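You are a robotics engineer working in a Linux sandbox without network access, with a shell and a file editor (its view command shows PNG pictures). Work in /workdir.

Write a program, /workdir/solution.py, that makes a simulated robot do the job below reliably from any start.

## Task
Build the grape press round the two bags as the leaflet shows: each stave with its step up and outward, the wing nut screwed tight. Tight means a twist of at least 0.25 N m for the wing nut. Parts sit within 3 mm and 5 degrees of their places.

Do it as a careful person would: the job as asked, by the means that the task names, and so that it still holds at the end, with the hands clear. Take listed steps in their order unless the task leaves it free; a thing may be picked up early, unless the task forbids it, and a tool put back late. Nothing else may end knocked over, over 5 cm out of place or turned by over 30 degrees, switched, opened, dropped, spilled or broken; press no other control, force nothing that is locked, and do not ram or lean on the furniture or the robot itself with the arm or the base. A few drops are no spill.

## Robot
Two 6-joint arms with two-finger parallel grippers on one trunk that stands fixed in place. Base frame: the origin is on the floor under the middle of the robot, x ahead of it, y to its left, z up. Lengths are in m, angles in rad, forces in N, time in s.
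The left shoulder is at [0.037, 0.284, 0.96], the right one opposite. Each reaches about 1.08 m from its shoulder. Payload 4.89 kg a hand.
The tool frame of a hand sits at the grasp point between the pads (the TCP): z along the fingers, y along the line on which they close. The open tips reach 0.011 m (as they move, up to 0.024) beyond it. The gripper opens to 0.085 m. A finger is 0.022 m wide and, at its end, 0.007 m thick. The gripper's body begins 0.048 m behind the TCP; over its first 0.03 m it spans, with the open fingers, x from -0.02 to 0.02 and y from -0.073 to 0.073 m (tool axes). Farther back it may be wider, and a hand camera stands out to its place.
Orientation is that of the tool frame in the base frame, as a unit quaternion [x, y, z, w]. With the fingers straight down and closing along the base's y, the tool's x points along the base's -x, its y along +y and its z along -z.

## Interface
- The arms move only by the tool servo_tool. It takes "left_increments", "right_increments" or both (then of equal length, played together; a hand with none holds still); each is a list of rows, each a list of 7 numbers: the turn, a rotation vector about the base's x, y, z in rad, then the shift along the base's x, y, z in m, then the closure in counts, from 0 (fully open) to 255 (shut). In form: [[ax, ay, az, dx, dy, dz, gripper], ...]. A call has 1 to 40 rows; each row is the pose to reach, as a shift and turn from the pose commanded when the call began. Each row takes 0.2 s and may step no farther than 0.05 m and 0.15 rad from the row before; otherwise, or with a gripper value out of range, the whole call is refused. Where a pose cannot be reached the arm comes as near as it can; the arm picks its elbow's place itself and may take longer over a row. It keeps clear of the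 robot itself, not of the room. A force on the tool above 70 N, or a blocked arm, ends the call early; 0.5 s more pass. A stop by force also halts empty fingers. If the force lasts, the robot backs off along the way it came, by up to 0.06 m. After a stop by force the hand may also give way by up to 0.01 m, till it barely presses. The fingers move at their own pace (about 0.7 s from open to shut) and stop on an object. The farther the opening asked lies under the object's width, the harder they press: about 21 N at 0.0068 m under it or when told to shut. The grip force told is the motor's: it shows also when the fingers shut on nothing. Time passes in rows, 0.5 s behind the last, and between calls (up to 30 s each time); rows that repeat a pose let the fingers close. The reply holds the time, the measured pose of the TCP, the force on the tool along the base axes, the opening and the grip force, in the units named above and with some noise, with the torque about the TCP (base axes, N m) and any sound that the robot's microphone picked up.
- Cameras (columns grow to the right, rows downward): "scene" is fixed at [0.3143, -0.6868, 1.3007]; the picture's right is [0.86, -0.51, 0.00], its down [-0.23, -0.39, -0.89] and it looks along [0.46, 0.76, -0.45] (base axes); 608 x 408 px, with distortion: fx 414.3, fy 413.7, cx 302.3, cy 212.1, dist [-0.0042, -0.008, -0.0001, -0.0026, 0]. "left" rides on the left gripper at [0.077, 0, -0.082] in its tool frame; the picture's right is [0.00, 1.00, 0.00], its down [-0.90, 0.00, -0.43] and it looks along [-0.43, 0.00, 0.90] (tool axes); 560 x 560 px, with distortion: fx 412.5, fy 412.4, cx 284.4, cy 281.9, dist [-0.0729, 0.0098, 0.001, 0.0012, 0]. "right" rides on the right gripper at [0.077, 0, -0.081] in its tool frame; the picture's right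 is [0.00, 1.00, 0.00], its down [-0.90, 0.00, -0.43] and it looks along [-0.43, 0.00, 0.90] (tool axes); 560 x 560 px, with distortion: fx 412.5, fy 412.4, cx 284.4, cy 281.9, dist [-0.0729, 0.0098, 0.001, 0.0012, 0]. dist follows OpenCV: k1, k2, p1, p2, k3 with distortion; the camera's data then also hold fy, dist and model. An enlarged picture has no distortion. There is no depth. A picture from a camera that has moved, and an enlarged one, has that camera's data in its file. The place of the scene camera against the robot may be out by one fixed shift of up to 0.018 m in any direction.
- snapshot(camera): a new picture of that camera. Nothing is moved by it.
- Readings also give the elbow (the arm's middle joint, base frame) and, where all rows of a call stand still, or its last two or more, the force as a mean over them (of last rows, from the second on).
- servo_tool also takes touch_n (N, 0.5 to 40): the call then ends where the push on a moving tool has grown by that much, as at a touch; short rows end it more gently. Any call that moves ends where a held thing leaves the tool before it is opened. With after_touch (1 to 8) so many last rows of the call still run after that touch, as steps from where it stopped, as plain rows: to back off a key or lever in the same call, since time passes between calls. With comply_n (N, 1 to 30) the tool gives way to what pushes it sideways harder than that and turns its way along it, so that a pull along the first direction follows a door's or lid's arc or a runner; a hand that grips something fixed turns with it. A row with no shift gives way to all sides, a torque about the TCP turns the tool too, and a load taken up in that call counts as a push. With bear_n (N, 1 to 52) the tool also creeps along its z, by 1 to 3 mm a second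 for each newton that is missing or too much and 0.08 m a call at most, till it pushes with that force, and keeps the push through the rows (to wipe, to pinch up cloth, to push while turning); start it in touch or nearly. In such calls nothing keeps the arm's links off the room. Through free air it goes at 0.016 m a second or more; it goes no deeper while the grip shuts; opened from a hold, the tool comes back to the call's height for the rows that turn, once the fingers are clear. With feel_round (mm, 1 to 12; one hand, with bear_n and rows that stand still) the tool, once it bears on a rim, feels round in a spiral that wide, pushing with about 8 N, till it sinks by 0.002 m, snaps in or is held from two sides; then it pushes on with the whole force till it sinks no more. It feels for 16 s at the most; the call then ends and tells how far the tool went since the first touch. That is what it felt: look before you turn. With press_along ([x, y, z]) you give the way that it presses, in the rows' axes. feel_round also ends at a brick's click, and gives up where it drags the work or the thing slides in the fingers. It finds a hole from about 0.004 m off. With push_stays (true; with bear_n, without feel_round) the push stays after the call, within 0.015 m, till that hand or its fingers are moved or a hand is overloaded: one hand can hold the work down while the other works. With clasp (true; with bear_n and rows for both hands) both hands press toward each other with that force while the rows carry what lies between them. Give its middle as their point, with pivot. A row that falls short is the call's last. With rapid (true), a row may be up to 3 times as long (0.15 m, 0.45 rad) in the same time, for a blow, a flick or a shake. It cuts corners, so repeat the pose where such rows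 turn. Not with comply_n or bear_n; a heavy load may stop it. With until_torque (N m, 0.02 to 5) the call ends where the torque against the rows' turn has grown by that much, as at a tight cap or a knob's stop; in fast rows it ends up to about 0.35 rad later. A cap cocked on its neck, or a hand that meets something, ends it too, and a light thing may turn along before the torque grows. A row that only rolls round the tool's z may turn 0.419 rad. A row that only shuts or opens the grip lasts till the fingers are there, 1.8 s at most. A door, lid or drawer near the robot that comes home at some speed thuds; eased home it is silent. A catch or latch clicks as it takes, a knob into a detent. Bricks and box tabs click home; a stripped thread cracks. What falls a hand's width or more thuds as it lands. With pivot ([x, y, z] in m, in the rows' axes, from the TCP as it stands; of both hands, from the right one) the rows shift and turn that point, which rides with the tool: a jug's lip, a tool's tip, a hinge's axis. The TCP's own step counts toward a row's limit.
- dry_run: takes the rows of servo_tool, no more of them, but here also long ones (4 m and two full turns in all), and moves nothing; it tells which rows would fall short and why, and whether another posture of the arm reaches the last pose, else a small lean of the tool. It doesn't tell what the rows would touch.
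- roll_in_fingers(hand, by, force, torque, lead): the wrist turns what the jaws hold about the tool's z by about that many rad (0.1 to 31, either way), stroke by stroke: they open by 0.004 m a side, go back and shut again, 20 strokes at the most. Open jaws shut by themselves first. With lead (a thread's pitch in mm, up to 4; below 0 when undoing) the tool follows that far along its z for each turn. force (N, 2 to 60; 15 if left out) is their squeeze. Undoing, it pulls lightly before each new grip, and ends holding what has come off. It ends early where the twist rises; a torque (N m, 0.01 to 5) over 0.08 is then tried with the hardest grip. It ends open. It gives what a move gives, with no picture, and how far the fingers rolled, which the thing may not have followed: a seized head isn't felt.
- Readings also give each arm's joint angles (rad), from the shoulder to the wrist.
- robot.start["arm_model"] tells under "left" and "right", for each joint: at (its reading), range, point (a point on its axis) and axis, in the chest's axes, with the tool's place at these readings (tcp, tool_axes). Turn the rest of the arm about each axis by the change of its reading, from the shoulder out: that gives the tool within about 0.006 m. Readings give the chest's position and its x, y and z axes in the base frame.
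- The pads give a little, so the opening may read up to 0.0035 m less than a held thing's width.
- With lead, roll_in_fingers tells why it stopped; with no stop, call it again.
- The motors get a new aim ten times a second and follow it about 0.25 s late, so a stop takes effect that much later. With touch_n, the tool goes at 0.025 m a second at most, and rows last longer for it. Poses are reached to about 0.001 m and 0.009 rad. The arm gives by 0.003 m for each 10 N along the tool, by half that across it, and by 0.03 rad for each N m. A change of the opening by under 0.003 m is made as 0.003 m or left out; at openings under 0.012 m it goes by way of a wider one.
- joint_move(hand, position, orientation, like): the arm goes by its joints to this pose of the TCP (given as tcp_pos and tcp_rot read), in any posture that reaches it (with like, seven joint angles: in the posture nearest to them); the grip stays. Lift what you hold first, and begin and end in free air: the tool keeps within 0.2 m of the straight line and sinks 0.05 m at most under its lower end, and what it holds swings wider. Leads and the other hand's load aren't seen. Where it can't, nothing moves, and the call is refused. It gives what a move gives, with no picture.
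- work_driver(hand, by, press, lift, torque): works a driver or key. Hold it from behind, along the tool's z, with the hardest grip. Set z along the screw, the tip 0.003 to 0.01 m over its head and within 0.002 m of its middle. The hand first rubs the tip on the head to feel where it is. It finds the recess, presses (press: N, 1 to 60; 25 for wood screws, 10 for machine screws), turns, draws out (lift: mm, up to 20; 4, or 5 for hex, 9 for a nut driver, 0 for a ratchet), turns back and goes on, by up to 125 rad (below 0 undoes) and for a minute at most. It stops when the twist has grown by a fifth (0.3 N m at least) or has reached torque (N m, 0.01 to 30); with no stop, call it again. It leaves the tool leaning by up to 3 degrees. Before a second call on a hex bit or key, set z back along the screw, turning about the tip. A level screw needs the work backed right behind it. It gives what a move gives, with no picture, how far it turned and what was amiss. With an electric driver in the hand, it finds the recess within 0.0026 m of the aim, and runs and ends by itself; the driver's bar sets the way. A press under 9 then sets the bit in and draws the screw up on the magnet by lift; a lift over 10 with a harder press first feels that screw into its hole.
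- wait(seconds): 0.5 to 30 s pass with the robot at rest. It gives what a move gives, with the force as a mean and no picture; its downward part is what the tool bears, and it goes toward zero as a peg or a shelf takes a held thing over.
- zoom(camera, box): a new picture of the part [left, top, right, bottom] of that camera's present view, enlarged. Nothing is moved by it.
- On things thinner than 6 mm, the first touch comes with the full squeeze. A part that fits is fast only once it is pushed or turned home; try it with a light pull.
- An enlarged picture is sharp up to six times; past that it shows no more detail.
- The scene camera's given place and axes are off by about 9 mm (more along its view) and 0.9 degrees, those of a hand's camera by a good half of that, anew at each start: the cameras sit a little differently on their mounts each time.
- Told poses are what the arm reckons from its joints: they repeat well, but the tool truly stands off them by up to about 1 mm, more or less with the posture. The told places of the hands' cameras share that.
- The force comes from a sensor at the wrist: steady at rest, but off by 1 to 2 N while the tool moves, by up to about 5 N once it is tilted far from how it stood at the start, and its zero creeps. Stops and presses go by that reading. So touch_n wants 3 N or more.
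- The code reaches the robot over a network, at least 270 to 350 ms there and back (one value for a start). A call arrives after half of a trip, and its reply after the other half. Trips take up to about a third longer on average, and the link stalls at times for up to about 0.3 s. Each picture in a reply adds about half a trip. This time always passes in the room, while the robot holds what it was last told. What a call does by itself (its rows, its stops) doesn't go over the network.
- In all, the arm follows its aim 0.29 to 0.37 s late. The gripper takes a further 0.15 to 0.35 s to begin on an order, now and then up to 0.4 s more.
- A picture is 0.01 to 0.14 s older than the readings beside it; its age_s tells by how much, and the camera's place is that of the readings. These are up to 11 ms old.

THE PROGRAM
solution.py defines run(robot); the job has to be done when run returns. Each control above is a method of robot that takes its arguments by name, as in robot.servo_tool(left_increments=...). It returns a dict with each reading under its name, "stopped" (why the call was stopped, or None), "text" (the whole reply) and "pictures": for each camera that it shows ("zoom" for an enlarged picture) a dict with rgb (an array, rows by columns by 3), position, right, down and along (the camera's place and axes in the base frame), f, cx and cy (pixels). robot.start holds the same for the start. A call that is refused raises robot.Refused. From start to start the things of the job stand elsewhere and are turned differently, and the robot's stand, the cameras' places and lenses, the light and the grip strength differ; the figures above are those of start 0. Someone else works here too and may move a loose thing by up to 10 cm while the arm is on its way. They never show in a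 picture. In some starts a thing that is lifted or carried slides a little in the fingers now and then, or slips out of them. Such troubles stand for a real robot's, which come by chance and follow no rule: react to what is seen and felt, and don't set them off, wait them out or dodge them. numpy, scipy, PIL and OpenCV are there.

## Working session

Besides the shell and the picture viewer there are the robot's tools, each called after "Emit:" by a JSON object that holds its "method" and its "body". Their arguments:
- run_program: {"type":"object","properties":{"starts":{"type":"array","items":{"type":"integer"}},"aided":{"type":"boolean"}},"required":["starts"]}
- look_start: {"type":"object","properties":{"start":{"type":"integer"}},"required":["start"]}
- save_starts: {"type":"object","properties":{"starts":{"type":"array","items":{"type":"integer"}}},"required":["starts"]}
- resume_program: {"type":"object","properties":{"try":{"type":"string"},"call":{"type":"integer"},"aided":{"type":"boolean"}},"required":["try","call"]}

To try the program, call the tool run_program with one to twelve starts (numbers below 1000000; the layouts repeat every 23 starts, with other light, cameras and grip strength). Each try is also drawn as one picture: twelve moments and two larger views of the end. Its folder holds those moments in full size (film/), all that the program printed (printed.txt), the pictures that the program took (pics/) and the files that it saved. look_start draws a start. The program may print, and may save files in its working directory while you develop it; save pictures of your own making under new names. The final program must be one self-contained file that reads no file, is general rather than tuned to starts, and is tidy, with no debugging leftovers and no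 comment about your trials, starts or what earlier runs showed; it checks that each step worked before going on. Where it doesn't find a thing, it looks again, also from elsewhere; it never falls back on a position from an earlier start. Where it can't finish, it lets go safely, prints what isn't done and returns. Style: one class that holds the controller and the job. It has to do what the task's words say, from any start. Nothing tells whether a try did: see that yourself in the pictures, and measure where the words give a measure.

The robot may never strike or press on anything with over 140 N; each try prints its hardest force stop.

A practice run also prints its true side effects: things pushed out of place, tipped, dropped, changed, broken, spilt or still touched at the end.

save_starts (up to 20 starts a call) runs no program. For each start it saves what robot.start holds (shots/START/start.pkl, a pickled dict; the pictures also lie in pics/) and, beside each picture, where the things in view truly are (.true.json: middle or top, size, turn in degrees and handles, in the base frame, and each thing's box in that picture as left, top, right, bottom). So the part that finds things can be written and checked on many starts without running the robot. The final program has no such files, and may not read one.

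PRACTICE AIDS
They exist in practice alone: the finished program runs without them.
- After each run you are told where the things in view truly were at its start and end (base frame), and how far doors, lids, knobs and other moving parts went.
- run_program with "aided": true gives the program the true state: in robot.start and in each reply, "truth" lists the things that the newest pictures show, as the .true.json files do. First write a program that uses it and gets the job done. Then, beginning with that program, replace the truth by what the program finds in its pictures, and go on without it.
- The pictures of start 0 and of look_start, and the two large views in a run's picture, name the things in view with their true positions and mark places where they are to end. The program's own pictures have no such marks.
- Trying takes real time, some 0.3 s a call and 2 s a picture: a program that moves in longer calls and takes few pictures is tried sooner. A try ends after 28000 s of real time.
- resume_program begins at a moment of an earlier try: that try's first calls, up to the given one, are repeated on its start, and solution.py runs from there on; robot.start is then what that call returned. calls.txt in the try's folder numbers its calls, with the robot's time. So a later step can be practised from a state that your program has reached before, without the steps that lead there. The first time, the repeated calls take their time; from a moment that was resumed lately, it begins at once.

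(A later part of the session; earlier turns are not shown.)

```bash
cd /workdir; ls; ls src dev runs | head -150; wc -l src/*
```

```text
__pycache__
dev
pics
runs
shots
solution.py
src
start0
dev:
ba.py
bagba.py
base.py
col.py
col2.py
det.py
det2.py
dims.py
dims2.py
ed.py
embed.py
f.sh
fitpress.py
fp2.py
geo.py
h0.py
hooks.py
hv.py
inhand.py
lf.py
lib.py
ly.py
m2.py
meas.py
mk.sh
mk2.py
mock.py
mockdrop.py
mont.py
off1.py
pl.py
pl2.py
rect.py
sheet.py
sheet_left.png
sheet_right.png
sheet_scene.png
show.py
sm.py
state.py
sup.py
t_data.py
t_drop.py
t_exp.py
t_job.py
t_survey.py
tieba.py
tight.py
top.py
tp.py
v.png

runs:
002_start1
003_start2
004_start2
005_start2
006_start2
007_start14
007_start2
007_start5
007_start8
008_start0
008_start1
008_start10
008_start11
008_start13
008_start16
008_start18
008_start19
008_start3
008_start4
008_start6
008_start7
009_start1
009_start2
010_start11
010_start2
010_start3
010_start4
011_start4
012_start0
012_start1
012_start10
012_start14
012_start19
012_start2
012_start3
012_start4
012_start5
012_start6
012_start7
012_start8
013_start0
013_start1
013_start10
013_start12
013_start14
013_start2
013_start3
013_start4
013_start5
013_start6
013_start8
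013_start9
014_start0
014_start1
014_start11
014_start14
014_start19
014_start2
014_start3
014_start4
014_start5
014_start6
014_start7
014_start8
015_start23
015_start24
015_start25
015_start27
015_start29
015_start31
015_start32
015_start33
015_start35
015_start37
015_start38
015_start40
016_start0
016_start1
016_start10
016_start11
016_start14
016_start2
016_start3
016_start4
016_start5
016_start6
016_start7
016_start8
017_start6
018_start46
018_start47
018_start48
018_start49
018_start50
018_start52
018_start53
   65 src/00_head.py
   20 src/05_init.py
  133 src/10_geometry.py
  151 src/20_arm.py
  196 src/30_pictures.py
  209 src/40_finding.py
  171 src/45_strays.py
  263 src/50_planning.py
  279 src/60_handling.py
  132 src/70_job.py
    2 src/90_run.py
 1621 total
```

```bash
cd /workdir/dev; (OMP_NUM_THREADS=1 timeout 500 python3 mock.py 4 > /tmp/m4.txt 2>&1 &  OMP_NUM_THREADS=1 timeout 500 python3 mock.py 8 > /tmp/m8.txt 2>&1; wait); tail -5 /tmp/m4.txt /tmp/m8.txt
```

```text
tail: option used in invalid context -- 5
```

```bash
cd /workdir; tail -n 6 /tmp/m4.txt; tail -n 6 /tmp/m8.txt; ls runs | tail -40; cat dev/mk.sh; ls /tmp | head -80; ls dev
```

```text
The press is built and the wing nut is tight.
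start 4 sim 822 s calls 349 real 105 s in press 19
The press is built and the wing nut is tight.
start 8 sim 824 s calls 339 real 97 s in press 19
016_start6
016_start7
016_start8
017_start6
018_start46
018_start47
018_start48
018_start49
018_start50
018_start52
018_start53
018_start55
018_start56
018_start58
018_start60
018_start62
019_start69
019_start70
019_start71
019_start72
019_start81
019_start82
019_start83
019_start84
019_start85
019_start86
019_start87
019_start88
020_start100
020_start101
020_start102
020_start103
020_start108
020_start109
020_start110
020_start111
020_start96
020_start97
020_start98
020_start99
#!/bin/bash
# mk.sh [tail.py ...] : builds solution.py from the sources, with the practice hooks if a tail is named
cd /workdir
if [ -n "$1" ]; then cat src/[0-8]*.py dev/hooks.py > solution.py; for f in "$@"; do cat dev/$f >> solution.py; done; else cat src/[0-9]*.py > solution.py; fi
python3 -m py_compile solution.py && wc -l solution.py
bash_jobs.1000
bash_tool_a3af13dc-19df-4bcd-8269-940dcf381253
c.py
k.py
m1.txt
m2.txt
m4.txt
m8.txt
ma.txt
mb.txt
mock0
mock1
mock10
mock11
mock13
mock14
mock18
mock19
mock2
mock3
mock4
mock5
mock6
mock7
mock8
r.py
src_012
src_013
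src_015
src_016
src_016pre
src_018
src_019
src_020
x
ba.py
bagba.py
base.py
col.py
col2.py
det.py
det2.py
dims.py
dims2.py
ed.py
embed.py
f.sh
fitpress.py
fp2.py
geo.py
h0.py
hooks.py
hv.py
inhand.py
lf.py
lib.py
ly.py
m2.py
meas.py
mk.sh
mk2.py
mock.py
mockdrop.py
mont.py
off1.py
pl.py
pl2.py
rect.py
sheet.py
sheet_left.png
sheet_right.png
sheet_scene.png
show.py
sm.py
state.py
sup.py
t_data.py
t_drop.py
t_exp.py
t_job.py
t_survey.py
tieba.py
tight.py
top.py
tp.py
v.png
```

```bash
cd /workdir; cat src/00_head.py src/05_init.py src/10_geometry.py src/20_arm.py
```

```text
"""Builds the grape press: bags, staves, hoop, boards, block and wing nut, in the leaflet's order.

Every part is known as a set of convex pieces. These serve to find it in the hand cameras'
pictures (colour first, then its outline), to plan grips that are in reach and clear of the rest,
and to see how it sits in the fingers and in the press. Poses are 4 x 4 matrices in the base frame.
"""
from itertools import takewhile
from types import SimpleNamespace as Record

import cv2
import numpy as np
from numpy.linalg import inv, norm
from scipy.optimize import least_squares, linear_sum_assignment
from scipy.spatial import ConvexHull
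from scipy.spatial.transform import Rotation

HANDS = ("left", "right")
TABLE = 0.74                          # height of the table top
TABLE_EDGE = 0.605                    # its near edge
MID_TABLE = 0.82                      # parts are raised here where they can be, so that one that falls stays on the table
TIPPING = (0.72, 0.83)                # between these x a part may be set on its edge
LEAFLET = 1.01                        # about where the leaflet's stand begins
AREA = (0.58, 1.16, -0.66, 0.78)      # where parts may lie: x from, x to, y from, y to

# The press, from the table up; its x axis points away from the spout.
FLOOR = 0.034
RING_TOP = 0.0535
SPINDLE_TOP = 0.181
THREAD_TOP = 0.170                    # where the nut comes to rest before it is turned
SOCKET_RADIUS = 0.061
BAG_TOP = FLOOR + 0.068
STEP_TOP = FLOOR + 0.084
STAVE_TOP = FLOOR + 0.108
BATTEN_TOP = BAG_TOP + 0.028
BLOCK_TOP = BATTEN_TOP + 0.030
STAVE_PITCH = 0.036                   # between the slots of a rack
RACK_FLOOR = 0.006
RACK_TOP = 0.0255
THREAD_PITCH = 0.002
TWIST = 0.25                          # that the nut needs, in N m

TRAVEL = TABLE + SPINDLE_TOP + 0.014  # nothing that travels hangs lower than this
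SAG = 0.025                           # more, for a bare hand or a wide part, which may swing down
FULL_REACH = 0.808                    # from shoulder to wrist, with the elbow still a little bent
WRIST_OFFSET = 0.134                  # of the wrist from the arm's plane, inward
FULL_ROLL = 2.95                      # of the last joint, either way
STEEPEST = 1.0                        # lean of the tool, with the wrist still clear of the table
OPEN = 0.085
RELEASE = 0.005                       # how much wider than a part the fingers open to let it go
SURE = 0.6                            # the share of an outline that must lie on edges for a thing to count as seen
TRIES = 20                            # at getting one part to its place
SEARCHES = 3                          # of the whole table for a part that isn't to be seen
SHIFTS = (0, 0.04, -0.04)             # of the viewpoints, from one look at the table to the next
SEARCH = np.array([(0, 0), (0, 0), (1, 0), (-1, 0), (0, 1), (0, -1), (2, 0), (-2, 0)])   # tries at a hole
LEANS = np.radians([0] + [side * lean for lean in (4, 7, 10, 14, 18, 23, 28, 34, 40, 46) for side in (1, -1)])
SLANTS = (0, -0.13, 0.13, -0.24, 0.24)

COUNT = {"rack": 2, "board": 2, "block": 1, "bag": 2, "hoop": 1, "nut": 1, "stave": 12}
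ENTRY = {"bag": RING_TOP, "stave": RING_TOP, "hoop": STAVE_TOP, "board": STAVE_TOP,
         "block": SPINDLE_TOP, "nut": SPINDLE_TOP}      # where a part's foot meets its guides
COLOUR = {"press": "red", "nut": "red", "bag": "purple", "hoop": "black",
          "stave": "wood", "board": "wood", "block": "wood", "rack": "wood", "tie": "wood"}


class GrapePress:
    def __init__(self, robot):
        self.robot = robot
        self.shapes = self.part_shapes()
        self.tool, self.width, self.reading = {}, {}, None
        self.note(robot.start)
        self.opening = dict.fromkeys(HANDS, OPEN)           # as ordered
        self.held = dict.fromkeys(HANDS)                    # the part in a hand, and its pose in the tool frame
        self.shoulder = {hand: np.add(robot.start["chest position"], robot.start["arm_model"][hand]["point"][0])
                         for hand in HANDS}
        self.mount = {hand: inv(self.tool[hand]) @ self.told_camera(robot.start["pictures"][hand]) for hand in HANDS}
        self.mount_error = {hand: np.eye(4) for hand in HANDS}
        self.calibrated = set()
        self.grey = {}
        self.clouds = {}
        self.random = np.random.default_rng(0)
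        self.failed = []                                    # tool poses at which a fallen part couldn't be had
        self.futile = []                                    # plans that came to nothing at the present step
        self.press = {}                                     # its pose as each arm reckons it
        self.things = []                                    # all else on the table

    # ------------------------------------------------------------------ geometry

    @staticmethod
    def pose(at=(0, 0, 0), yaw=0.0, turn=None):
        """A pose from a position and a yaw, or a rotation vector."""
        T = np.eye(4)
        T[:3, :3] = cv2.Rodrigues(np.array((0, 0, yaw) if turn is None else turn, float))[0]
        T[:3, 3] = at
        return T

    @staticmethod
    def put(T, points):
        return np.asarray(points, float) @ T[:3, :3].T + T[:3, 3]

    @staticmethod
    def turn_of(T):
        return Rotation.from_matrix(T[:3, :3]).as_rotvec()

    @staticmethod
    def yaw_of(T):
        return np.arctan2(T[1, 0], T[0, 0])

    @classmethod
    def near(cls, A, B, distance, angle):
        return norm(A[:3, 3] - B[:3, 3]) < distance and norm(cls.turn_of(inv(A) @ B)) < angle

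    @staticmethod
    def wrap(angle):
        return (angle + np.pi) % (2 * np.pi) - np.pi

    @staticmethod
    def prism(outline, low, high):
        """Corners of an upright prism, from measures in mm."""
        return np.array([(x, y, z) for z in (low, high) for x, y in outline]) / 1000

    @classmethod
    def box(cls, xs, ys, zs):
        return cls.prism([(x, y) for x in xs for y in ys], *zs)

    @staticmethod
    def arc(radius, corners, half=np.pi):
        angles = np.linspace(-half, half, corners + 1)
        return np.c_[radius * np.cos(angles), radius * np.sin(angles)]

    @classmethod
    def part_shapes(cls):
        """Convex pieces of each kind of thing. Bags and boards have their origin on the press's axis."""
        prism, box, arc = cls.prism, cls.box, cls.arc

        def segment(radius, flat):
            return arc(radius, 16, np.arccos(flat / radius))

        inner, outer = arc(64.2, 36), arc(66.7, 36)
        spout = prism(arc(6, 12), -117, -90)[:, [2, 0, 1]] + (0, 0, 0.035)
        wing = np.r_[box((-4, 4), (15, 26.5), (12, 30.5)), box((-2, 2), (13, 29), (12, 30.5)),
                     box((-2, 2), (15, 26.5), (9.5, 33))]
        sack = arc(1, 20, np.pi / 2)
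        feet = [cls.put(cls.pose(yaw=k * 2 * np.pi / 3), box((70, 122), (-11, 11), (0, 4))) for k in range(3)]
        return {
            "press": [np.r_[prism(arc(96, 48), 32, 47.4), prism(arc(90, 48), 27, 32)],
                      cls.put(cls.pose(yaw=np.pi / 12), prism(arc(72, 12), 30, RING_TOP * 1000)),
                      prism(arc(7, 12), 30, SPINDLE_TOP * 1000), spout] + feet,
            "bag": [np.r_[prism(sack * (38.3, 46.6) + (10.4, 0), 3.5, 62), prism(sack * (36, 45) + (11, 0), 1, 64.6),
                          prism(sack * (20, 25) + (13, 0), 0, 66.6)]],
            "tie": [prism(arc(4.7, 16) + (24, 0), 64.7, 68.2),
                    prism(np.r_[arc(0.75, 6) + (24.3, -6.3), arc(0.75, 6) + (28.3, -21.3)], 66.4, 67.2)],
            "stave": [box((-5, 5), (-12.5, 12.5), (0, 84)),
                      np.r_[box((-5, 1), (-12.5, 12.5), (84, 103)), box((-5, -2), (-12.5, 12.5), (103, 108))]],
            "rack": [box((-21, 21), (-104.7, 104.7), (0, 25.5))],
            "hoop": [prism(np.r_[inner[k:k + 2], outer[k:k + 2]], 0, 15.5) for k in range(36)]
                    + [box((-5.8, 5.8), (side * 66, side * 89.6), (0.5, 15)) for side in (-1, 1)],
            "board": [prism(segment(53.4, 8.8), 0, 11.6), box((18, 30), (-30, 30), (11.6, 27.4))],
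            "block": [prism(arc(29, 32), 0, 30)],
            "nut": [prism(arc(20, 24), 0, 4.7), prism(arc(14, 24), 4.7, 26)] + [wing, wing * (1, -1, 1)],
        }

    @staticmethod
    def socket_rims():
        """Points on the inner and outer top edges of the ring of sockets, and the edges' directions."""
        angles, along = np.repeat(np.arange(12) * np.pi / 6, 7), np.tile(np.linspace(-0.012, 0.012, 7), 12)
        out = np.c_[np.cos(angles), np.sin(angles), 0 * angles]
        tangents = np.cross((0, 0, 1), out)
        points = [out * radius + tangents * along[:, None] + (0, 0, RING_TOP) for radius in (0.0526, 0.0695)]
        return np.vstack(points), np.vstack([tangents] * 2)

    @staticmethod
    def tip(width):
        """How far the finger tips reach beyond the tool's centre point at this opening."""
        return np.sqrt(0.0575 ** 2 - (width / 2 - 0.0055) ** 2) - 0.033

    @classmethod
    def hand_shape(cls, width):
        """Convex pieces of the hand at this opening, in the tool frame; the two pads come first."""
        box, y, z = cls.box, width * 500, cls.tip(width) * 1000
        elbow_y, elbow_z = np.interp(y, (0, 20, 42.5), (56, 62, 63)), np.interp(y, (0, 20, 42.5), (-63, -74, -87))
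        knuckle = box((-14.5, 14.5), (y + 1, y + 14), (z - 50, z - 38))
        joint = box((-14.5, 14.5), (y + 19, y + 31), (z - 57, z - 45))
        finger = [box((-11, 11), (y, y + 7.5), (z - 38, z)),
                  box((-7.5, 7.5), (y + 7, y + 13), (z - 38, z - 6)), np.r_[knuckle, joint],
                  np.r_[knuckle, box((-19.5, 19.5), (7, 20), (-84, -62))],
                  np.r_[joint, box((-14, 14), (elbow_y - 24, elbow_y + 7), (elbow_z - 7, elbow_z + 6))]]
        return [piece * (1, side, 1) for piece in finger for side in (1, -1)] + [
            np.r_[box((-18, 18), (-23, 23), (-60, -48)), box((-21, 21), (-44, 44), (-105, -76))],
            cls.prism(cls.arc(41, 12), -200, -92), cls.prism(cls.arc(62, 12), -300, -185),
            box((-57, -28), (-18, 18), (-130, -88)), box((35, 102), (-16, 16), (-130, -84))]

    @staticmethod
    def surface(piece, step):
        """Points spread over the faces of a convex piece, its corners among them."""
        points = [piece]
        for a, b, c in piece[ConvexHull(piece).simplices]:
            count = int(max(norm(b - a), norm(c - a), norm(c - b)) / step) + 1
            u, v = np.mgrid[:count + 1, :count + 1]
            points.append(a + (np.outer(u[u + v <= count], b - a) + np.outer(v[u + v <= count], c - a)) / count)
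        points = np.vstack(points)
        return np.vstack([piece, points[np.unique(np.round(points / step), axis=0, return_index=True)[1]]])

    @staticmethod
    def walls(pieces):
        """Pieces as they hinder a hand that comes from above: the lines round each one's plan, and its top."""
        return [(ConvexHull(piece[:, :2]).equations, piece[:, 2].max()) for piece in pieces]

    @staticmethod
    def room(points, walls):
        """The least level distance from the points to what stands higher than they are; below zero if they meet."""
        points = points[np.argsort(points[:, 2])]
        room = 0.05
        for lines, top in walls:
            lower = points[:np.searchsorted(points[:, 2], top + 0.0004), :2]
            if len(lower):
                room = min(room, (lines[:, :2] @ lower.T + lines[:, 2:]).max(axis=0).min())
        return room

    # ------------------------------------------------------------------ the arms

    def note(self, reading):
        self.reading = reading
        for hand in HANDS:
            turn = Rotation.from_quat(reading[hand + "_tcp_rot"]).as_rotvec()
            self.tool[hand] = self.pose(reading[hand + "_tcp_pos"], turn=turn)
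            self.width[hand] = max(reading[hand + "_width"], 0.0)
        return reading

    @classmethod
    def tool_pose(cls, at, yaw=0.0, lean=(0, 0)):
        """Fingers down and the camera on the robot's side, turned by yaw, then leant by a level rotation vector."""
        return cls.pose(at, turn=(*lean, 0)) @ cls.pose(yaw=yaw) @ np.diag([-1.0, 1, -1, 1])

    def wrist(self, hand, T):
        """The arm's level way ahead for a tool pose, the way of its last link but one, and where that link begins."""
        axis = T[..., :3, 2]
        centre = T[..., :3, 3] - 0.242 * axis
        span = centre - self.shoulder[hand]
        aside = np.arcsin(WRIST_OFFSET / np.maximum(norm(span[..., :2], axis=-1), 0.2))
        heading = np.arctan2(span[..., 1], span[..., 0]) + (aside if hand == "left" else -aside)
        ahead = np.stack([np.cos(heading), np.sin(heading), 0 * heading], axis=-1)
        link = np.cross(axis, np.cross((0, 0, 1), ahead))
        link /= norm(link, axis=-1, keepdims=True)
        return ahead, link, centre - 0.1 * link

    def posture(self, hand, T):
        """The distance from shoulder to wrist and the last joint's roll that a tool pose takes, and the arm's heading."""
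        ahead, link, wrist = self.wrist(hand, T)
        span = wrist - self.shoulder[hand]
        roll = np.arctan2(-(link * T[..., :3, 1]).sum(-1), -(link * T[..., :3, 0]).sum(-1))
        return np.hypot((span * ahead).sum(-1), span[..., 2]), roll, np.arctan2(ahead[..., 1], ahead[..., 0])

    def arm_clear(self, hand, T, walls):
        """Whether the wrist and the forearm, which hang low behind a leaning tool, pass over these things."""
        ahead, _, wrist = self.wrist(hand, T)
        outward = np.cross((0, 0, 1 if hand == "left" else -1), ahead)
        underside = [wrist + WRIST_OFFSET * (out * outward - back * ahead) - (0, 0, 0.08)
                     for out, back in ((0, 0), (0.5, 0), (1, 0), (1, 0.5), (1, 1))]
        return self.room(np.array(underside), walls) > 0.04

    def reaches(self, hand, T, spare=0.0):
        stretch, roll, _ = self.posture(hand, T)
        return (stretch < FULL_REACH - spare) & (abs(roll) < FULL_ROLL)

    def lowest(self, hand):
        """Points in the tool frame that may hang lowest: the pads, the camera and what is held."""
        pieces = self.hand_shape(self.width[hand])
        points = pieces[:4] + pieces[-2:]
        if self.held[hand]:
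            points.append(self.put(self.held[hand].seat, np.vstack(self.shapes[self.held[hand].part.kind])))
        return np.vstack(points)

    def within_reach(self, hand, T, points):
        """The pose, leant away from the shoulder about its lowest point as far as the arm's length asks."""
        leant = T
        for angle in np.arange(0.01, 0.8, 0.01):
            stretch, _, heading = self.posture(hand, leant)
            if stretch <= FULL_REACH:
                break
            hanging = self.put(T, points)
            foot = hanging[hanging[:, 2] < hanging[:, 2].min() + 0.004].mean(axis=0)
            leant = self.pose(foot, turn=angle * np.array([np.sin(heading), -np.cos(heading), 0])) @ self.pose(-foot) @ T
            leant[2, 3] += max(0, hanging[:, 2].min() - self.put(leant, points)[:, 2].min() - 0.002)
        return leant

    def raised(self, hand, T, level=None):
        """The pose moved up, where need be, till nothing on the hand hangs below that level, or that of travel."""
        if level is None:
            level = TRAVEL + (0 if self.held[hand] and self.held[hand].part.kind == "stave" else SAG)
        return self.above(T, max(0, level - self.put(T, self.lowest(hand))[:, 2].min()))

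    def way(self, hand, goals, step, turn=0.1, start=None):
        """Poses from the present one through the goals, the wrist rolling within its range."""
        def numbers(T):
            swing = np.cross((0, 0, -1), T[:3, 2])
            lean = swing * np.arccos(np.clip(-T[2, 2], -1, 1)) / max(norm(swing), 1e-9)
            yaw = self.yaw_of(self.pose(turn=-lean) @ T @ np.diag([-1.0, 1, -1, 1]))
            _, roll, heading = self.posture(hand, T)
            return np.r_[T[:3, 3], heading + roll + self.wrap(yaw - heading - roll), lean[:2]]

        poses, points, here = [], self.lowest(hand), numbers(self.tool[hand] if start is None else start)
        for goal in goals:
            there = numbers(goal)
            count = int(max(norm((there - here)[:3]) / step, norm((there - here)[3:]) / turn)) + 1
            for v in np.linspace(here, there, count + 1)[1:]:
                poses.append(self.within_reach(hand, self.tool_pose(v[:3], v[3], v[4:]), points))
            here = there
        return poses

    def play(self, ways, **options):
        """Runs the hands through their poses, together; a number among them sets a new opening."""
        longest = (0.14, 0.42) if options.get("rapid") else (0.048, 0.145)
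        ways = {hand: list(way) for hand, way in ways.items()}
        while any(ways.values()):
            rows = {}
            for hand, way in ways.items():
                start, last, rows[hand] = self.tool[hand], np.zeros(6), []
                while way and len(rows[hand]) < 36:
                    goal = way.pop(0)
                    if np.isscalar(goal):
                        self.opening[hand], row = goal, last
                    else:
                        turn = self.turn_of(goal @ inv(start))
                        other = turn * (1 - 2 * np.pi / max(norm(turn), 1e-9))
                        row = np.r_[min(turn, other, key=lambda t: norm(t - last[:3])), goal[:3, 3] - start[:3, 3]]
                    count = int(max(norm((row - last)[3:]) / longest[0], norm((row - last)[:3]) / longest[1])) + 1
                    rows[hand] += [[*map(float, r), self.closure(hand)] for r in np.linspace(last, row, count + 1)[1:]]
                    last = row
                    if norm(last[:3]) > 3.6:
                        break
            length = max(map(len, rows.values()))
            increments = {hand + "_increments": r + r[-1:] * (length - len(r)) for hand, r in rows.items() if r}
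            if self.note(self.robot.servo_tool(**increments, **options))["stopped"]:
                break
        return self.reading["stopped"]

    def closure(self, hand):
        return int(round(255 * (1 - np.clip(self.opening[hand], 0, OPEN) / OPEN)))

    def travel(self, goals):
        """Brings hands to these poses by a way that clears the things on the table. Tells whether they got there."""
        ways = {hand: [] for hand in goals}
        for hand, goal in goals.items():
            corners = [self.tool[hand], self.raised(hand, self.tool[hand]), self.raised(hand, goal), goal]
            for start, end in zip(corners, corners[1:]):
                if not np.allclose(start, end, atol=1e-3):
                    leg = self.way(hand, [end], 0.055, 0.3, start)
                    ways[hand] += leg + leg[-1:]
        self.play(ways, rapid=True)
        return all(self.near(self.tool[hand], way[-1], 0.01, 0.1) for hand, way in ways.items() if way)

    def park(self, hand):
        """Takes a hand out of the other's way."""
        aside = self.tool_pose((0.60, 0.55 if hand == "left" else -0.55, 1.10))
        return self.near(self.tool[hand], aside, 0.02, 0.2) or self.travel({hand: aside})

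    def go(self, hand, goal):
        """Brings one hand to a pose, once the other is out of its way."""
        return self.park(HANDS[hand == "left"]) and self.travel({hand: goal})

    def withdraw(self):
        """Opens and parks both hands, beginning with the one that is farther across."""
        self.opening = dict.fromkeys(HANDS, OPEN)
        for hand in sorted(HANDS, key=lambda hand: self.tool[hand][1, 3] / self.shoulder[hand][1]):
            self.park(hand)

    def above(self, T, height):
        return self.pose((0, 0, height)) @ T
```

```bash
cd /workdir; cat src/30_pictures.py src/40_finding.py
```

```text
    # ------------------------------------------------------------------ pictures

    def look(self, hand):
        view = self.view_of(hand, self.robot.snapshot(camera=hand)["pictures"][hand])
        self.tool[hand] = view.tool
        return view

    def view_of(self, hand, picture):
        """A picture without its distortion, with the camera's told pose and the hand's outline in it."""
        focus = np.array([picture["f"], picture.get("fy", picture["f"])])
        middle = np.array([picture["cx"], picture["cy"]])
        K = np.array([[focus[0], 0, middle[0]], [0, focus[1], middle[1]], [0, 0, 1]])
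        size = picture["rgb"].shape[1::-1]
        maps = cv2.initUndistortRectifyMap(K, np.array(picture.get("dist", [0] * 5), float), None, K, size, cv2.CV_32FC1)
        rgb = cv2.remap(picture["rgb"].astype(np.float32), *maps, cv2.INTER_CUBIC, borderMode=cv2.BORDER_REPLICATE)
        told = self.told_camera(picture)
        view = Record(hand=hand, rgb=cv2.GaussianBlur(rgb, (0, 0), 0.6), focus=focus, middle=middle, told=told,
                      tool=told @ inv(self.mount[hand]), colours=None)
        fingers = [self.put(view.tool, piece) for piece in self.hand_shape(self.width[hand])[:8]]
        rim = 5 if hand in self.calibrated else 45
        view.hidden = cv2.dilate(self.render(view, fingers), np.ones((rim, rim), np.uint8)) > 0
        return view

    @staticmethod
    def told_camera(picture):
        T = np.eye(4)
        axes = np.array([picture["right"], picture["down"], picture["along"]]).T
        T[:3, :3], T[:3, 3] = Rotation.from_matrix(axes).as_matrix(), picture["position"]
        return T

    def camera(self, view):
        return view.told @ self.mount_error[view.hand]

    def project(self, view, points):
        camera = self.camera(view)
        local = (np.asarray(points) - camera[:3, 3]) @ camera[:3, :3]
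        return local[..., :2] / np.maximum(local[..., 2:], 0.01) * view.focus + view.middle

    def render(self, view, pieces):
        mask = np.zeros(view.rgb.shape[:2], np.uint8)
        for piece in pieces:
            corners = np.clip(self.project(view, piece), -5000, 5000).astype(np.float32)
            cv2.fillConvexPoly(mask, np.round(cv2.convexHull(corners) * 16).astype(np.int32), 1, shift=4)
        return mask

    @staticmethod
    def sample(image, pixels, outside=0):
        """The image's values at an array of pixel positions."""
        if not pixels.size:
            return np.zeros(pixels.shape[:-1] + image.shape[2:])
        at = pixels.astype(np.float32).reshape(len(pixels), -1, 2)
        values = cv2.remap(image, at, None, cv2.INTER_LINEAR, borderMode=cv2.BORDER_CONSTANT, borderValue=outside)
        return values.reshape(pixels.shape[:-1] + image.shape[2:])

    def in_sight(self, view, pixels):
        return self.sample(view.hidden.astype(np.float32), pixels, outside=1) < 0.01

    def table_grid(self, area, step, height):
        x, y = np.meshgrid(np.arange(area[0], area[1], step), np.arange(area[2], area[3], step), indexing="ij")
        return np.dstack([x, y, np.full_like(x, TABLE + height)])

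    def balance(self, views):
        """Takes the table's colour in these views of one camera as that camera's grey."""
        grid = self.table_grid((0.66, 1.0, -0.5, 0.6), 0.01, 0).reshape(-1, 3)
        pixels = [self.project(view, grid) for view in views]
        colours = np.vstack([self.sample(v.rgb, p[self.in_sight(v, p)]) for v, p in zip(views, pixels)])
        self.grey[views[0].hand] = np.median(colours, axis=0).astype(np.float32)

    def colours(self, view):
        """How much each pixel looks like each material, from 0 to 1."""
        if view.colours is None:
            balanced = cv2.GaussianBlur(view.rgb, (0, 0), 0.7) / self.grey[view.hand]
            hue, saturation, value = cv2.split(cv2.cvtColor(np.maximum(balanced, 1e-3), cv2.COLOR_RGB2HSV))
            hue = np.where(hue > 180, hue - 360, hue)

            def rise(x, low, high):
                return np.clip((x - low) / (high - low), 0, 1)

            strong = rise(saturation * value, 0.025, 0.05)
            view.colours = {
                "red": strong * rise(hue, -16, -8) * rise(hue, 15, 10) * rise(saturation, 0.2, 0.42),
                "purple": strong * rise(hue, -85, -70) * rise(hue, -10, -18) * rise(saturation, 0.07, 0.16),
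                "black": rise(value, 0.68, 0.48) * rise(saturation * value, 0.11, 0.06),
                "wood": strong * rise(hue, 9, 15) * rise(hue, 58, 48) * rise(saturation, 0.1, 0.21)}
        return view.colours

    # ------------------------------------------------------------------ fitting shapes to pictures

    def uncovered(self, view, points, others):
        """Which points the camera sees past these convex pieces, each given by the planes of its faces."""
        eye, clear = self.camera(view)[:3, 3], np.ones(len(points), bool)
        for planes in others:
            slope = (points - eye) @ planes[:, :3].T
            crossing = (0.0008 - planes[:, 3] - planes[:, :3] @ eye) / np.where(slope == 0, 1e-12, slope)
            clear &= np.where(slope < 0, crossing, 0).max(axis=1) >= np.where(slope < 0, 1, crossing).min(axis=1).clip(max=0.995)
        return clear

    def outline(self, view, pieces, T, others=()):
        """Points on a shape's outline in this view (in its own frame), and the outward normals there."""
        points, normals = [], []
        for piece in pieces:
            pixels = self.project(view, self.put(T, piece))
            a = cv2.convexHull(pixels.astype(np.float32), returnPoints=False)[:, 0]
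            b = np.roll(a, -1)
            along = pixels[b] - pixels[a]
            length = norm(along, axis=1)
            ends = np.cumsum(length)
            marks = np.linspace(0, ends[-1], int(np.clip(ends[-1] / 3, 4, 400)), endpoint=False) + 0.5
            edge = np.minimum(np.searchsorted(ends, marks), len(a) - 1)
            left = ((ends[edge] - marks) / np.maximum(length[edge], 1e-6))[:, None]
            points.append(piece[a[edge]] * left + piece[b[edge]] * (1 - left))
            normals.append(along[edge][:, ::-1] * (1, -1) / np.maximum(length[edge], 1e-6)[:, None])
        points, normals = np.vstack(points), np.vstack(normals)
        pixels = self.project(view, self.put(T, points))
        body = self.render(view, [self.put(T, piece) for piece in pieces]).astype(np.float32)
        keep = self.sample(body, pixels + 2.5 * normals) < 0.3
        keep &= self.in_sight(view, pixels + 3.5 * normals) & self.in_sight(view, pixels - 3.5 * normals)
        keep[keep] = self.uncovered(view, self.put(T, points[keep]), others)
        return points[keep], normals[keep]

    def edges(self, view, pixels, normals, span, colour=None):
        """The likeliest edge along each normal: where it lies and how far it can be trusted, from 0 to 1."""
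        steps = np.arange(-span - 2.5, span + 2.6, 0.5)
        line = pixels[:, None] + normals[:, None] * steps[:, None]
        profile = self.sample(view.rgb, line) / self.grey[view.hand]
        strength = norm(profile[:, 4:] - profile[:, :-4], axis=2)[:, 2:-2]
        score = np.sqrt(strength[:, 1:-1]) * np.exp(-0.5 * (steps[5:-5] / span) ** 2)
        score *= (strength[:, 1:-1] >= strength[:, 2:]) & (strength[:, 1:-1] > strength[:, :-2])
        score *= self.in_sight(view, line[:, 10:]) & self.in_sight(view, line[:, :-10])
        fits = np.ones_like(score)
        if colour:
            likeness = self.sample(self.colours(view)[colour], line)
            fits = likeness[:, 1:-9] * (1 - 0.7 * likeness[:, 10:])
        rows, best = np.arange(len(pixels)), np.argmax(score * fits, axis=1)
        before, peak, after = (strength[rows, best + k] for k in range(3))
        offset = steps[5 + best] + 0.25 * np.clip((after - before) / (2 * peak - before - after + 1e-6), -1, 1)
        trust = np.clip(peak / 0.1 - 0.3, 0, 1) * np.sqrt(fits[rows, best]) * (score[rows, best] > 0)
        return pixels + normals * offset[:, None], trust

    def observe(self, view, kind, pieces, T, span, others=()):
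        """Points on a shape's edges and their normals in the view; where the picture has them, how surely,
        and by how many pixels the real thing may depart from the shape."""
        def found(points, normals, colour, lumps=0.0):
            placed = self.put(T, points)
            slack = lumps * view.focus[0] / norm(placed - view.told[:3, 3], axis=1)
            reach = max(span, 2 * np.median(slack)) if len(slack) else span
            return points, normals, *self.edges(view, self.project(view, placed), normals, reach, colour), slack

        seen = [found(*self.outline(view, pieces, T, others), COLOUR[kind], 0.001 * (kind == "bag"))]
        if kind == "bag" and T[2, 2] > 0.5:
            seen.append(found(*self.outline(view, self.shapes["tie"], T, others), "wood"))
        if kind == "board" and T[2, 2] > 0.5:
            seen.append(found(*self.outline(view, pieces[1:], T, others), None))
        if kind == "press" and span < 3:
            rims, tangents = self.socket_rims()
            clear = self.uncovered(view, self.put(T, rims), others)
            pixels = self.project(view, self.put(T, rims[clear]))
            along = self.project(view, self.put(T, (rims + 1e-3 * tangents)[clear])) - pixels
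            seen.append(found(rims[clear], along[:, ::-1] * (1, -1) / norm(along, axis=1, keepdims=True), None))
        return (view, *map(np.concatenate, zip(*seen)))

    def fit(self, views, kind, T, spread, spans=(12, 6, 3, 2), others=(), pieces=None, frame=None):
        """Moves a shape until its outline lies on the pictures' edges.

        spread tells how far it may be off: shifts along the frame's axes, then turns about them (by default,
        the base's axes at its middle). Returns the pose and its support: the share of the outline that lies on
        an edge, with more weight on the stretches that tell where the shape is.
        """
        pieces = self.shapes[kind] if pieces is None else pieces
        frame = self.pose(self.put(T, np.vstack(pieces).mean(axis=0))) if frame is None else frame
        others = [ConvexHull(piece).equations for piece in others]
        local, change, prior = inv(frame) @ T, np.zeros(6), np.diag(1 / np.square(spread))

        def moved(c):
            return frame @ self.pose(c[:3], turn=c[3:]) @ local

        def misses(c):
            return np.concatenate([((self.project(v, self.put(moved(c), p)) - q) * n).sum(axis=1)
                                   for v, p, n, q, *_ in seen])

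        for span in spans:
            seen = [self.observe(view, kind, pieces, T, span, others) for view in views]
            trust, slack = (np.concatenate([item[k] for item in seen]) for k in (4, 5))
            if len(trust) < 15:
                return T, 0.0
            miss, step = misses(change), np.zeros(6)
            slopes = np.array([(misses(change + 1e-5 * axis) - miss) / 1e-5 for axis in np.eye(6)]).T
            for scale in (span, span / 2, span / 4, span / 4):
                weights = trust / (1 + ((miss + slopes @ step) / np.maximum(scale, slack)) ** 2)
                weighted = slopes.T * weights / np.maximum(max(1.5, span / 2), 3 * slack) ** 2
                step = -np.linalg.solve(weighted @ slopes + prior, weighted @ miss + prior @ change)
            change += step
            T = moved(change)
        on_edge = (trust > 0.25) & (abs(misses(change)) < 1.5 + slack)
        telling = norm(slopes * spread, axis=1) / (1.5 + slack)
        return T, on_edge @ telling / telling.sum()
    # ------------------------------------------------------------------ finding things

    def footprints(self, views, colour, levels, step):
        """A map of where something of this colour may stand that reaches through both levels."""
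        total, count = 0, 0
        for view in views:
            layers = [self.project(view, self.table_grid(AREA, step, level)) for level in levels]
            seen = self.in_sight(view, layers[0]) & self.in_sight(view, layers[1])
            total += seen * np.minimum(*(self.sample(self.colours(view)[colour], layer) for layer in layers))
            count += seen
        return (total / np.maximum(count, 1)).astype(np.float32)

    def detect(self, views, kind, step=0.002):
        """Poses at which a thing of this kind, standing on the table, matches a coloured patch; the best first."""
        pieces = self.shapes[kind]
        corners = np.vstack(pieces)
        levels = (0.032, 0.046) if kind == "press" else corners[:, 2].max() * np.array([0.15, 0.6])
        middle = np.r_[(corners.min(axis=0) + corners.max(axis=0))[:2] / 2, 0]
        half = int(norm((corners - middle)[:, :2], axis=1).max() / step) + 7
        stamps = []
        for yaw in np.arange(0, 2 * np.pi, np.pi / 24):
            turned = self.pose(yaw=yaw) @ self.pose(-middle)
            fine = np.zeros((4 * half + 2,) * 2, np.uint8)
            for piece in pieces:
                cells = (self.put(turned, piece)[:, 1::-1] / step + half) * 2 + 0.5
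                cv2.fillConvexPoly(fine, np.round(cv2.convexHull(cells.astype(np.float32)) * 16).astype(np.int32), 1, shift=4)
            inside = cv2.resize(fine.astype(np.float32), None, fx=0.5, fy=0.5, interpolation=cv2.INTER_AREA)
            band = abs(cv2.distanceTransform((inside < 0.5).astype(np.uint8), cv2.DIST_L2, 3) - 3.5) < 2
            stamps.append((turned, (inside / inside.sum() - 0.8 * band / band.sum()).astype(np.float32)))
        field = self.footprints(views, COLOUR[kind], levels, step)
        padded = np.pad(field, half)
        count, _, stats, _ = cv2.connectedComponentsWithStats(cv2.dilate((field > 0.35).astype(np.uint8), np.ones((5, 5))))
        found = []
        for left, top, width, height, cells in stats[1:count]:
            if cells < 0.5 * inside.sum():
                continue
            patch = padded[top:top + height + 2 * half, left:left + width + 2 * half]
            scores = np.array([cv2.matchTemplate(patch, stamp, cv2.TM_CCORR) for _, stamp in stamps])
            for _ in range(3):
                k, i, j = np.unravel_index(np.argmax(scores), scores.shape)
                if scores[k, i, j] > 0.25:
                    at = (AREA[0] + (top + i) * step, AREA[2] + (left + j) * step, TABLE)
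                    found.append((scores[k, i, j], self.pose(at) @ stamps[k][0]))
                scores[:, max(i - 15, 0):i + 16, max(j - 15, 0):j + 16] = 0
        return sorted(found, key=lambda item: -item[0])

    def calibrate(self, hand, views, press):
        """Finds how the hand's camera really sits, and the press with it, from views with different turns."""
        spread = np.array([0.008] * 3 + [0.015] * 3 + [0.05, 0.05, 0.3])
        guess = np.zeros(9)

        def adopt(x):
            self.mount_error[hand] = self.pose(x[:3], turn=x[3:6])
            return press @ self.pose((x[6], x[7], 0), x[8])

        for span in (36, 20, 10, 5, 3, 2, 1.5, 1.5):
            T = adopt(guess)
            seen = [self.observe(view, "press", self.shapes["press"], T, span) for view in views]

            def misses(x):
                moved = adopt(x)
                return np.concatenate([((self.project(v, self.put(moved, p)) - q) * n).sum(axis=1) * trust
                                       for v, p, n, q, trust, _ in seen] + [0.5 * x / spread])

            solved = least_squares(misses, guess, loss="cauchy", f_scale=span / 4, x_scale=spread, max_nfev=12)
            guess = solved.x
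        self.press[hand] = adopt(guess)
        trusted = np.concatenate([item[4] for item in seen]) > 0.25
        return np.mean(trusted & (abs(solved.fun[:-9]) < 1))

    def facing(self, point, yaw, height, back=0.02):
        """A tool pose, its fingers at that height, from which the camera has the point well in view."""
        ahead = np.array([np.cos(yaw), np.sin(yaw), 0])
        return self.tool_pose(np.r_[point[:2], height] - back * ahead, yaw)

    def survey(self, shift=0.0):
        """Pictures of the whole table from above."""
        views = []
        self.withdraw()
        for left, right in ((0.52, -0.42), (0.20, -0.11)):
            self.travel({"left": self.tool_pose((0.73 + shift, left + shift, 1.13)),
                         "right": self.tool_pose((0.73 + shift, right + shift, 1.13))})
            views += [self.look(hand) for hand in HANDS]
        return views

    def turned_press(self, views, press):
        """The press's pose, turned about its axis till the spout and the feet fall on red, with none beside them."""
        marks = [(-r, y, 0.035, -0.5 if y else 1) for r in (0.104, 0.108, 0.112) for y in (-0.013, 0, 0.013)]
        marks += [(*self.put(self.pose(yaw=k * 2 * np.pi / 3), (0.118, y, 0.004)), 1)
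                  for k in range(3) for y in (-0.007, 0.007)]
        marks, yaws, score = np.array(marks), np.radians(np.arange(-180, 180, 2)), 0
        for view in views:
            seen, support = self.fit([view], "press", press, (0.02, 0.02, 1e-5, 1e-5, 1e-5, 1e-5), (20, 10, 5),
                                     pieces=self.shapes["press"][:1])
            points = np.array([self.put(seen @ self.pose(yaw=yaw), marks[:, :3]) for yaw in yaws])
            score += support * self.sample(self.colours(view)["red"], self.project(view, points)) @ marks[:, 3]
        spout_to_robot = 1 + 0.15 * np.cos(yaws + self.yaw_of(press))
        return press @ self.pose(yaw=yaws[np.argmax(score * spout_to_robot)])

    def find_press(self, views):
        """Finds the press, and calibrates both cameras on it."""
        found = self.detect(views, "press")
        if not found or found[0][0] < 0.5:
            return False
        press = self.turned_press(views, found[0][1])
        for hand, side in (("right", 1), ("left", -1)):
            own = [view for view in views if view.hand == hand
                   and norm(view.tool[:2, 3] - press[:2, 3]) < 0.45]
            for yaw, height in ((-1.2, 1.0), (0.35, 0.955), (1.95, 0.97)):
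                self.go(hand, self.facing(press[:3, 3], side * yaw, height))
                own.append(self.look(hand))
            if self.calibrate(hand, own, press) < 0.4:
                self.mount_error[hand] = np.eye(4)
                return False
            self.calibrated.add(hand)
            press = self.press[hand]
        return True

    def pieces(self, kind, T):
        return [self.put(T, piece) for piece in self.shapes[kind]]

    def middle(self, kind, T):
        corners = np.vstack(self.pieces(kind, T))
        return (corners.min(axis=0) + corners.max(axis=0)) / 2

    def surroundings(self, hand, spot, but=None, radius=0.15, with_press=True):
        """The convex pieces that come near a spot: of the press, and of all things but one."""
        pieces = self.pieces("press", self.press[hand]) if with_press else []
        for thing in self.things:
            if thing is not but:
                pieces += self.pieces(thing.kind, thing.pose)
        return [piece for piece in pieces
                if norm(np.clip(spot[:2], piece[:, :2].min(axis=0), piece[:, :2].max(axis=0)) - spot[:2]) < radius]

    def slots(self, rack):
        return [rack.pose @ self.pose((0, (k - 2.5) * STAVE_PITCH, RACK_FLOOR), np.pi / 2) for k in range(6)]

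    def steepest(self, views, spot, count=3):
        """The views that show a spot best: those that have it in sight, the most nearly above it first."""
        def slant(view):
            sight = view.told[:3, 3] - spot
            return norm(sight[:2]) / sight[2]

        showing = [view for view in views if self.in_sight(view, self.project(view, [spot]))[0]]
        return sorted(showing, key=slant)[:count] or views[:1]

    def best_fit(self, views, kind, T, turns, but=None, spread=0.008, spans=(14, 10, 6, 3, 2), pieces=None):
        """The best fit of a thing that stands on the table, begun from each of these turns about its middle."""
        spot = self.middle(kind, T)
        views = self.steepest(views, spot)
        others = self.surroundings(views[0].hand, spot, but, 0.12)
        spread = (spread, spread, 1e-5, 1e-5, 1e-5, {"block": 1e-5, "stave": 0.05}.get(kind, 0.3))
        fits = [self.fit(views, kind, self.pose(spot, turn) @ self.pose(-spot) @ T, spread, spans, others, pieces)
                for turn in turns]
        return max(fits, key=lambda item: item[1])

    def find_staves(self, views, rack):
        """Lists the staves that stand in a rack, with the side that their steps are on."""
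        def wooden(slot):
            points = self.put(slot, self.box((-1, 1), (-8, 8), (75, 98)))
            return np.mean([self.sample(self.colours(view)["wood"], self.project(view, points))
                            for view in self.steepest(views, points.mean(axis=0))]) > 0.6

        post = self.box((-5, 5), (-12.5, 12.5), (0, 95))
        posts = [self.put(inv(rack.pose) @ slot, post) for slot in self.slots(rack) if wooden(slot)]
        rack.pose, _ = self.best_fit(views, "rack", rack.pose, (0,), rack, pieces=self.shapes["rack"] + posts)
        staves = [Record(kind="stave", pose=slot, placed=False) for slot in self.slots(rack) if wooden(slot)]
        self.things += staves
        for stave in staves:
            stave.pose, stave.support = self.best_fit(views, "stave", stave.pose, (0, np.pi), stave, 0.001, (4, 2, 2))
        for stave in sorted(staves, key=lambda stave: stave.support):
            if stave.support < SURE or self.missing("stave") < 0:
                self.forget(stave)

    def find_parts(self, views):
        """Adds to the list those of the missing things that stand on the table as they should."""
        for kind in COUNT:
            for score, T in self.detect(views, kind) if kind != "stave" and self.missing(kind) else ():
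                if score < 0.5 or not self.missing(kind):
                    break
                spot = self.middle(kind, T)
                if self.room(spot[None] * (1, 1, 0), self.walls(self.surroundings("left", spot))) < 0.005:
                    continue
                turns = {"bag": np.arange(10) * np.pi / 5, "nut": (0, np.pi / 2)}.get(kind, (0,))
                T, support = self.best_fit(views, kind, T, turns)
                if support > (0.45 if kind == "rack" else SURE) and (kind != "bag" or self.tied(views, T) >= 0):
                    self.things.append(Record(kind=kind, pose=T, placed=False))
                    if kind == "rack":
                        self.find_staves(views, self.things[-1])

    def review(self, views):
        """Strikes from the list the loose things that are no longer where they were; with a rack, its staves."""
        for thing in [thing for thing in self.things if not thing.placed]:
            T, support = self.best_fit(views, thing.kind, thing.pose, (0,), thing, 0.003, (8, 4, 2))
            if support < 0.5 or not self.near(T, thing.pose, 0.004, 0.1):
                self.forget(thing)
                for stave in self.every("stave") if thing.kind == "rack" else ():
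                    if any(norm((stave.pose - slot)[:3, 3]) < 0.006 for slot in self.slots(thing)):
                        self.forget(stave)

    def every(self, kind):
        return [thing for thing in self.things if thing.kind == kind]

    def missing(self, kind):
        return COUNT[kind] - len(self.every(kind))

    def forget(self, thing):
        self.things = [other for other in self.things if other is not thing]
```

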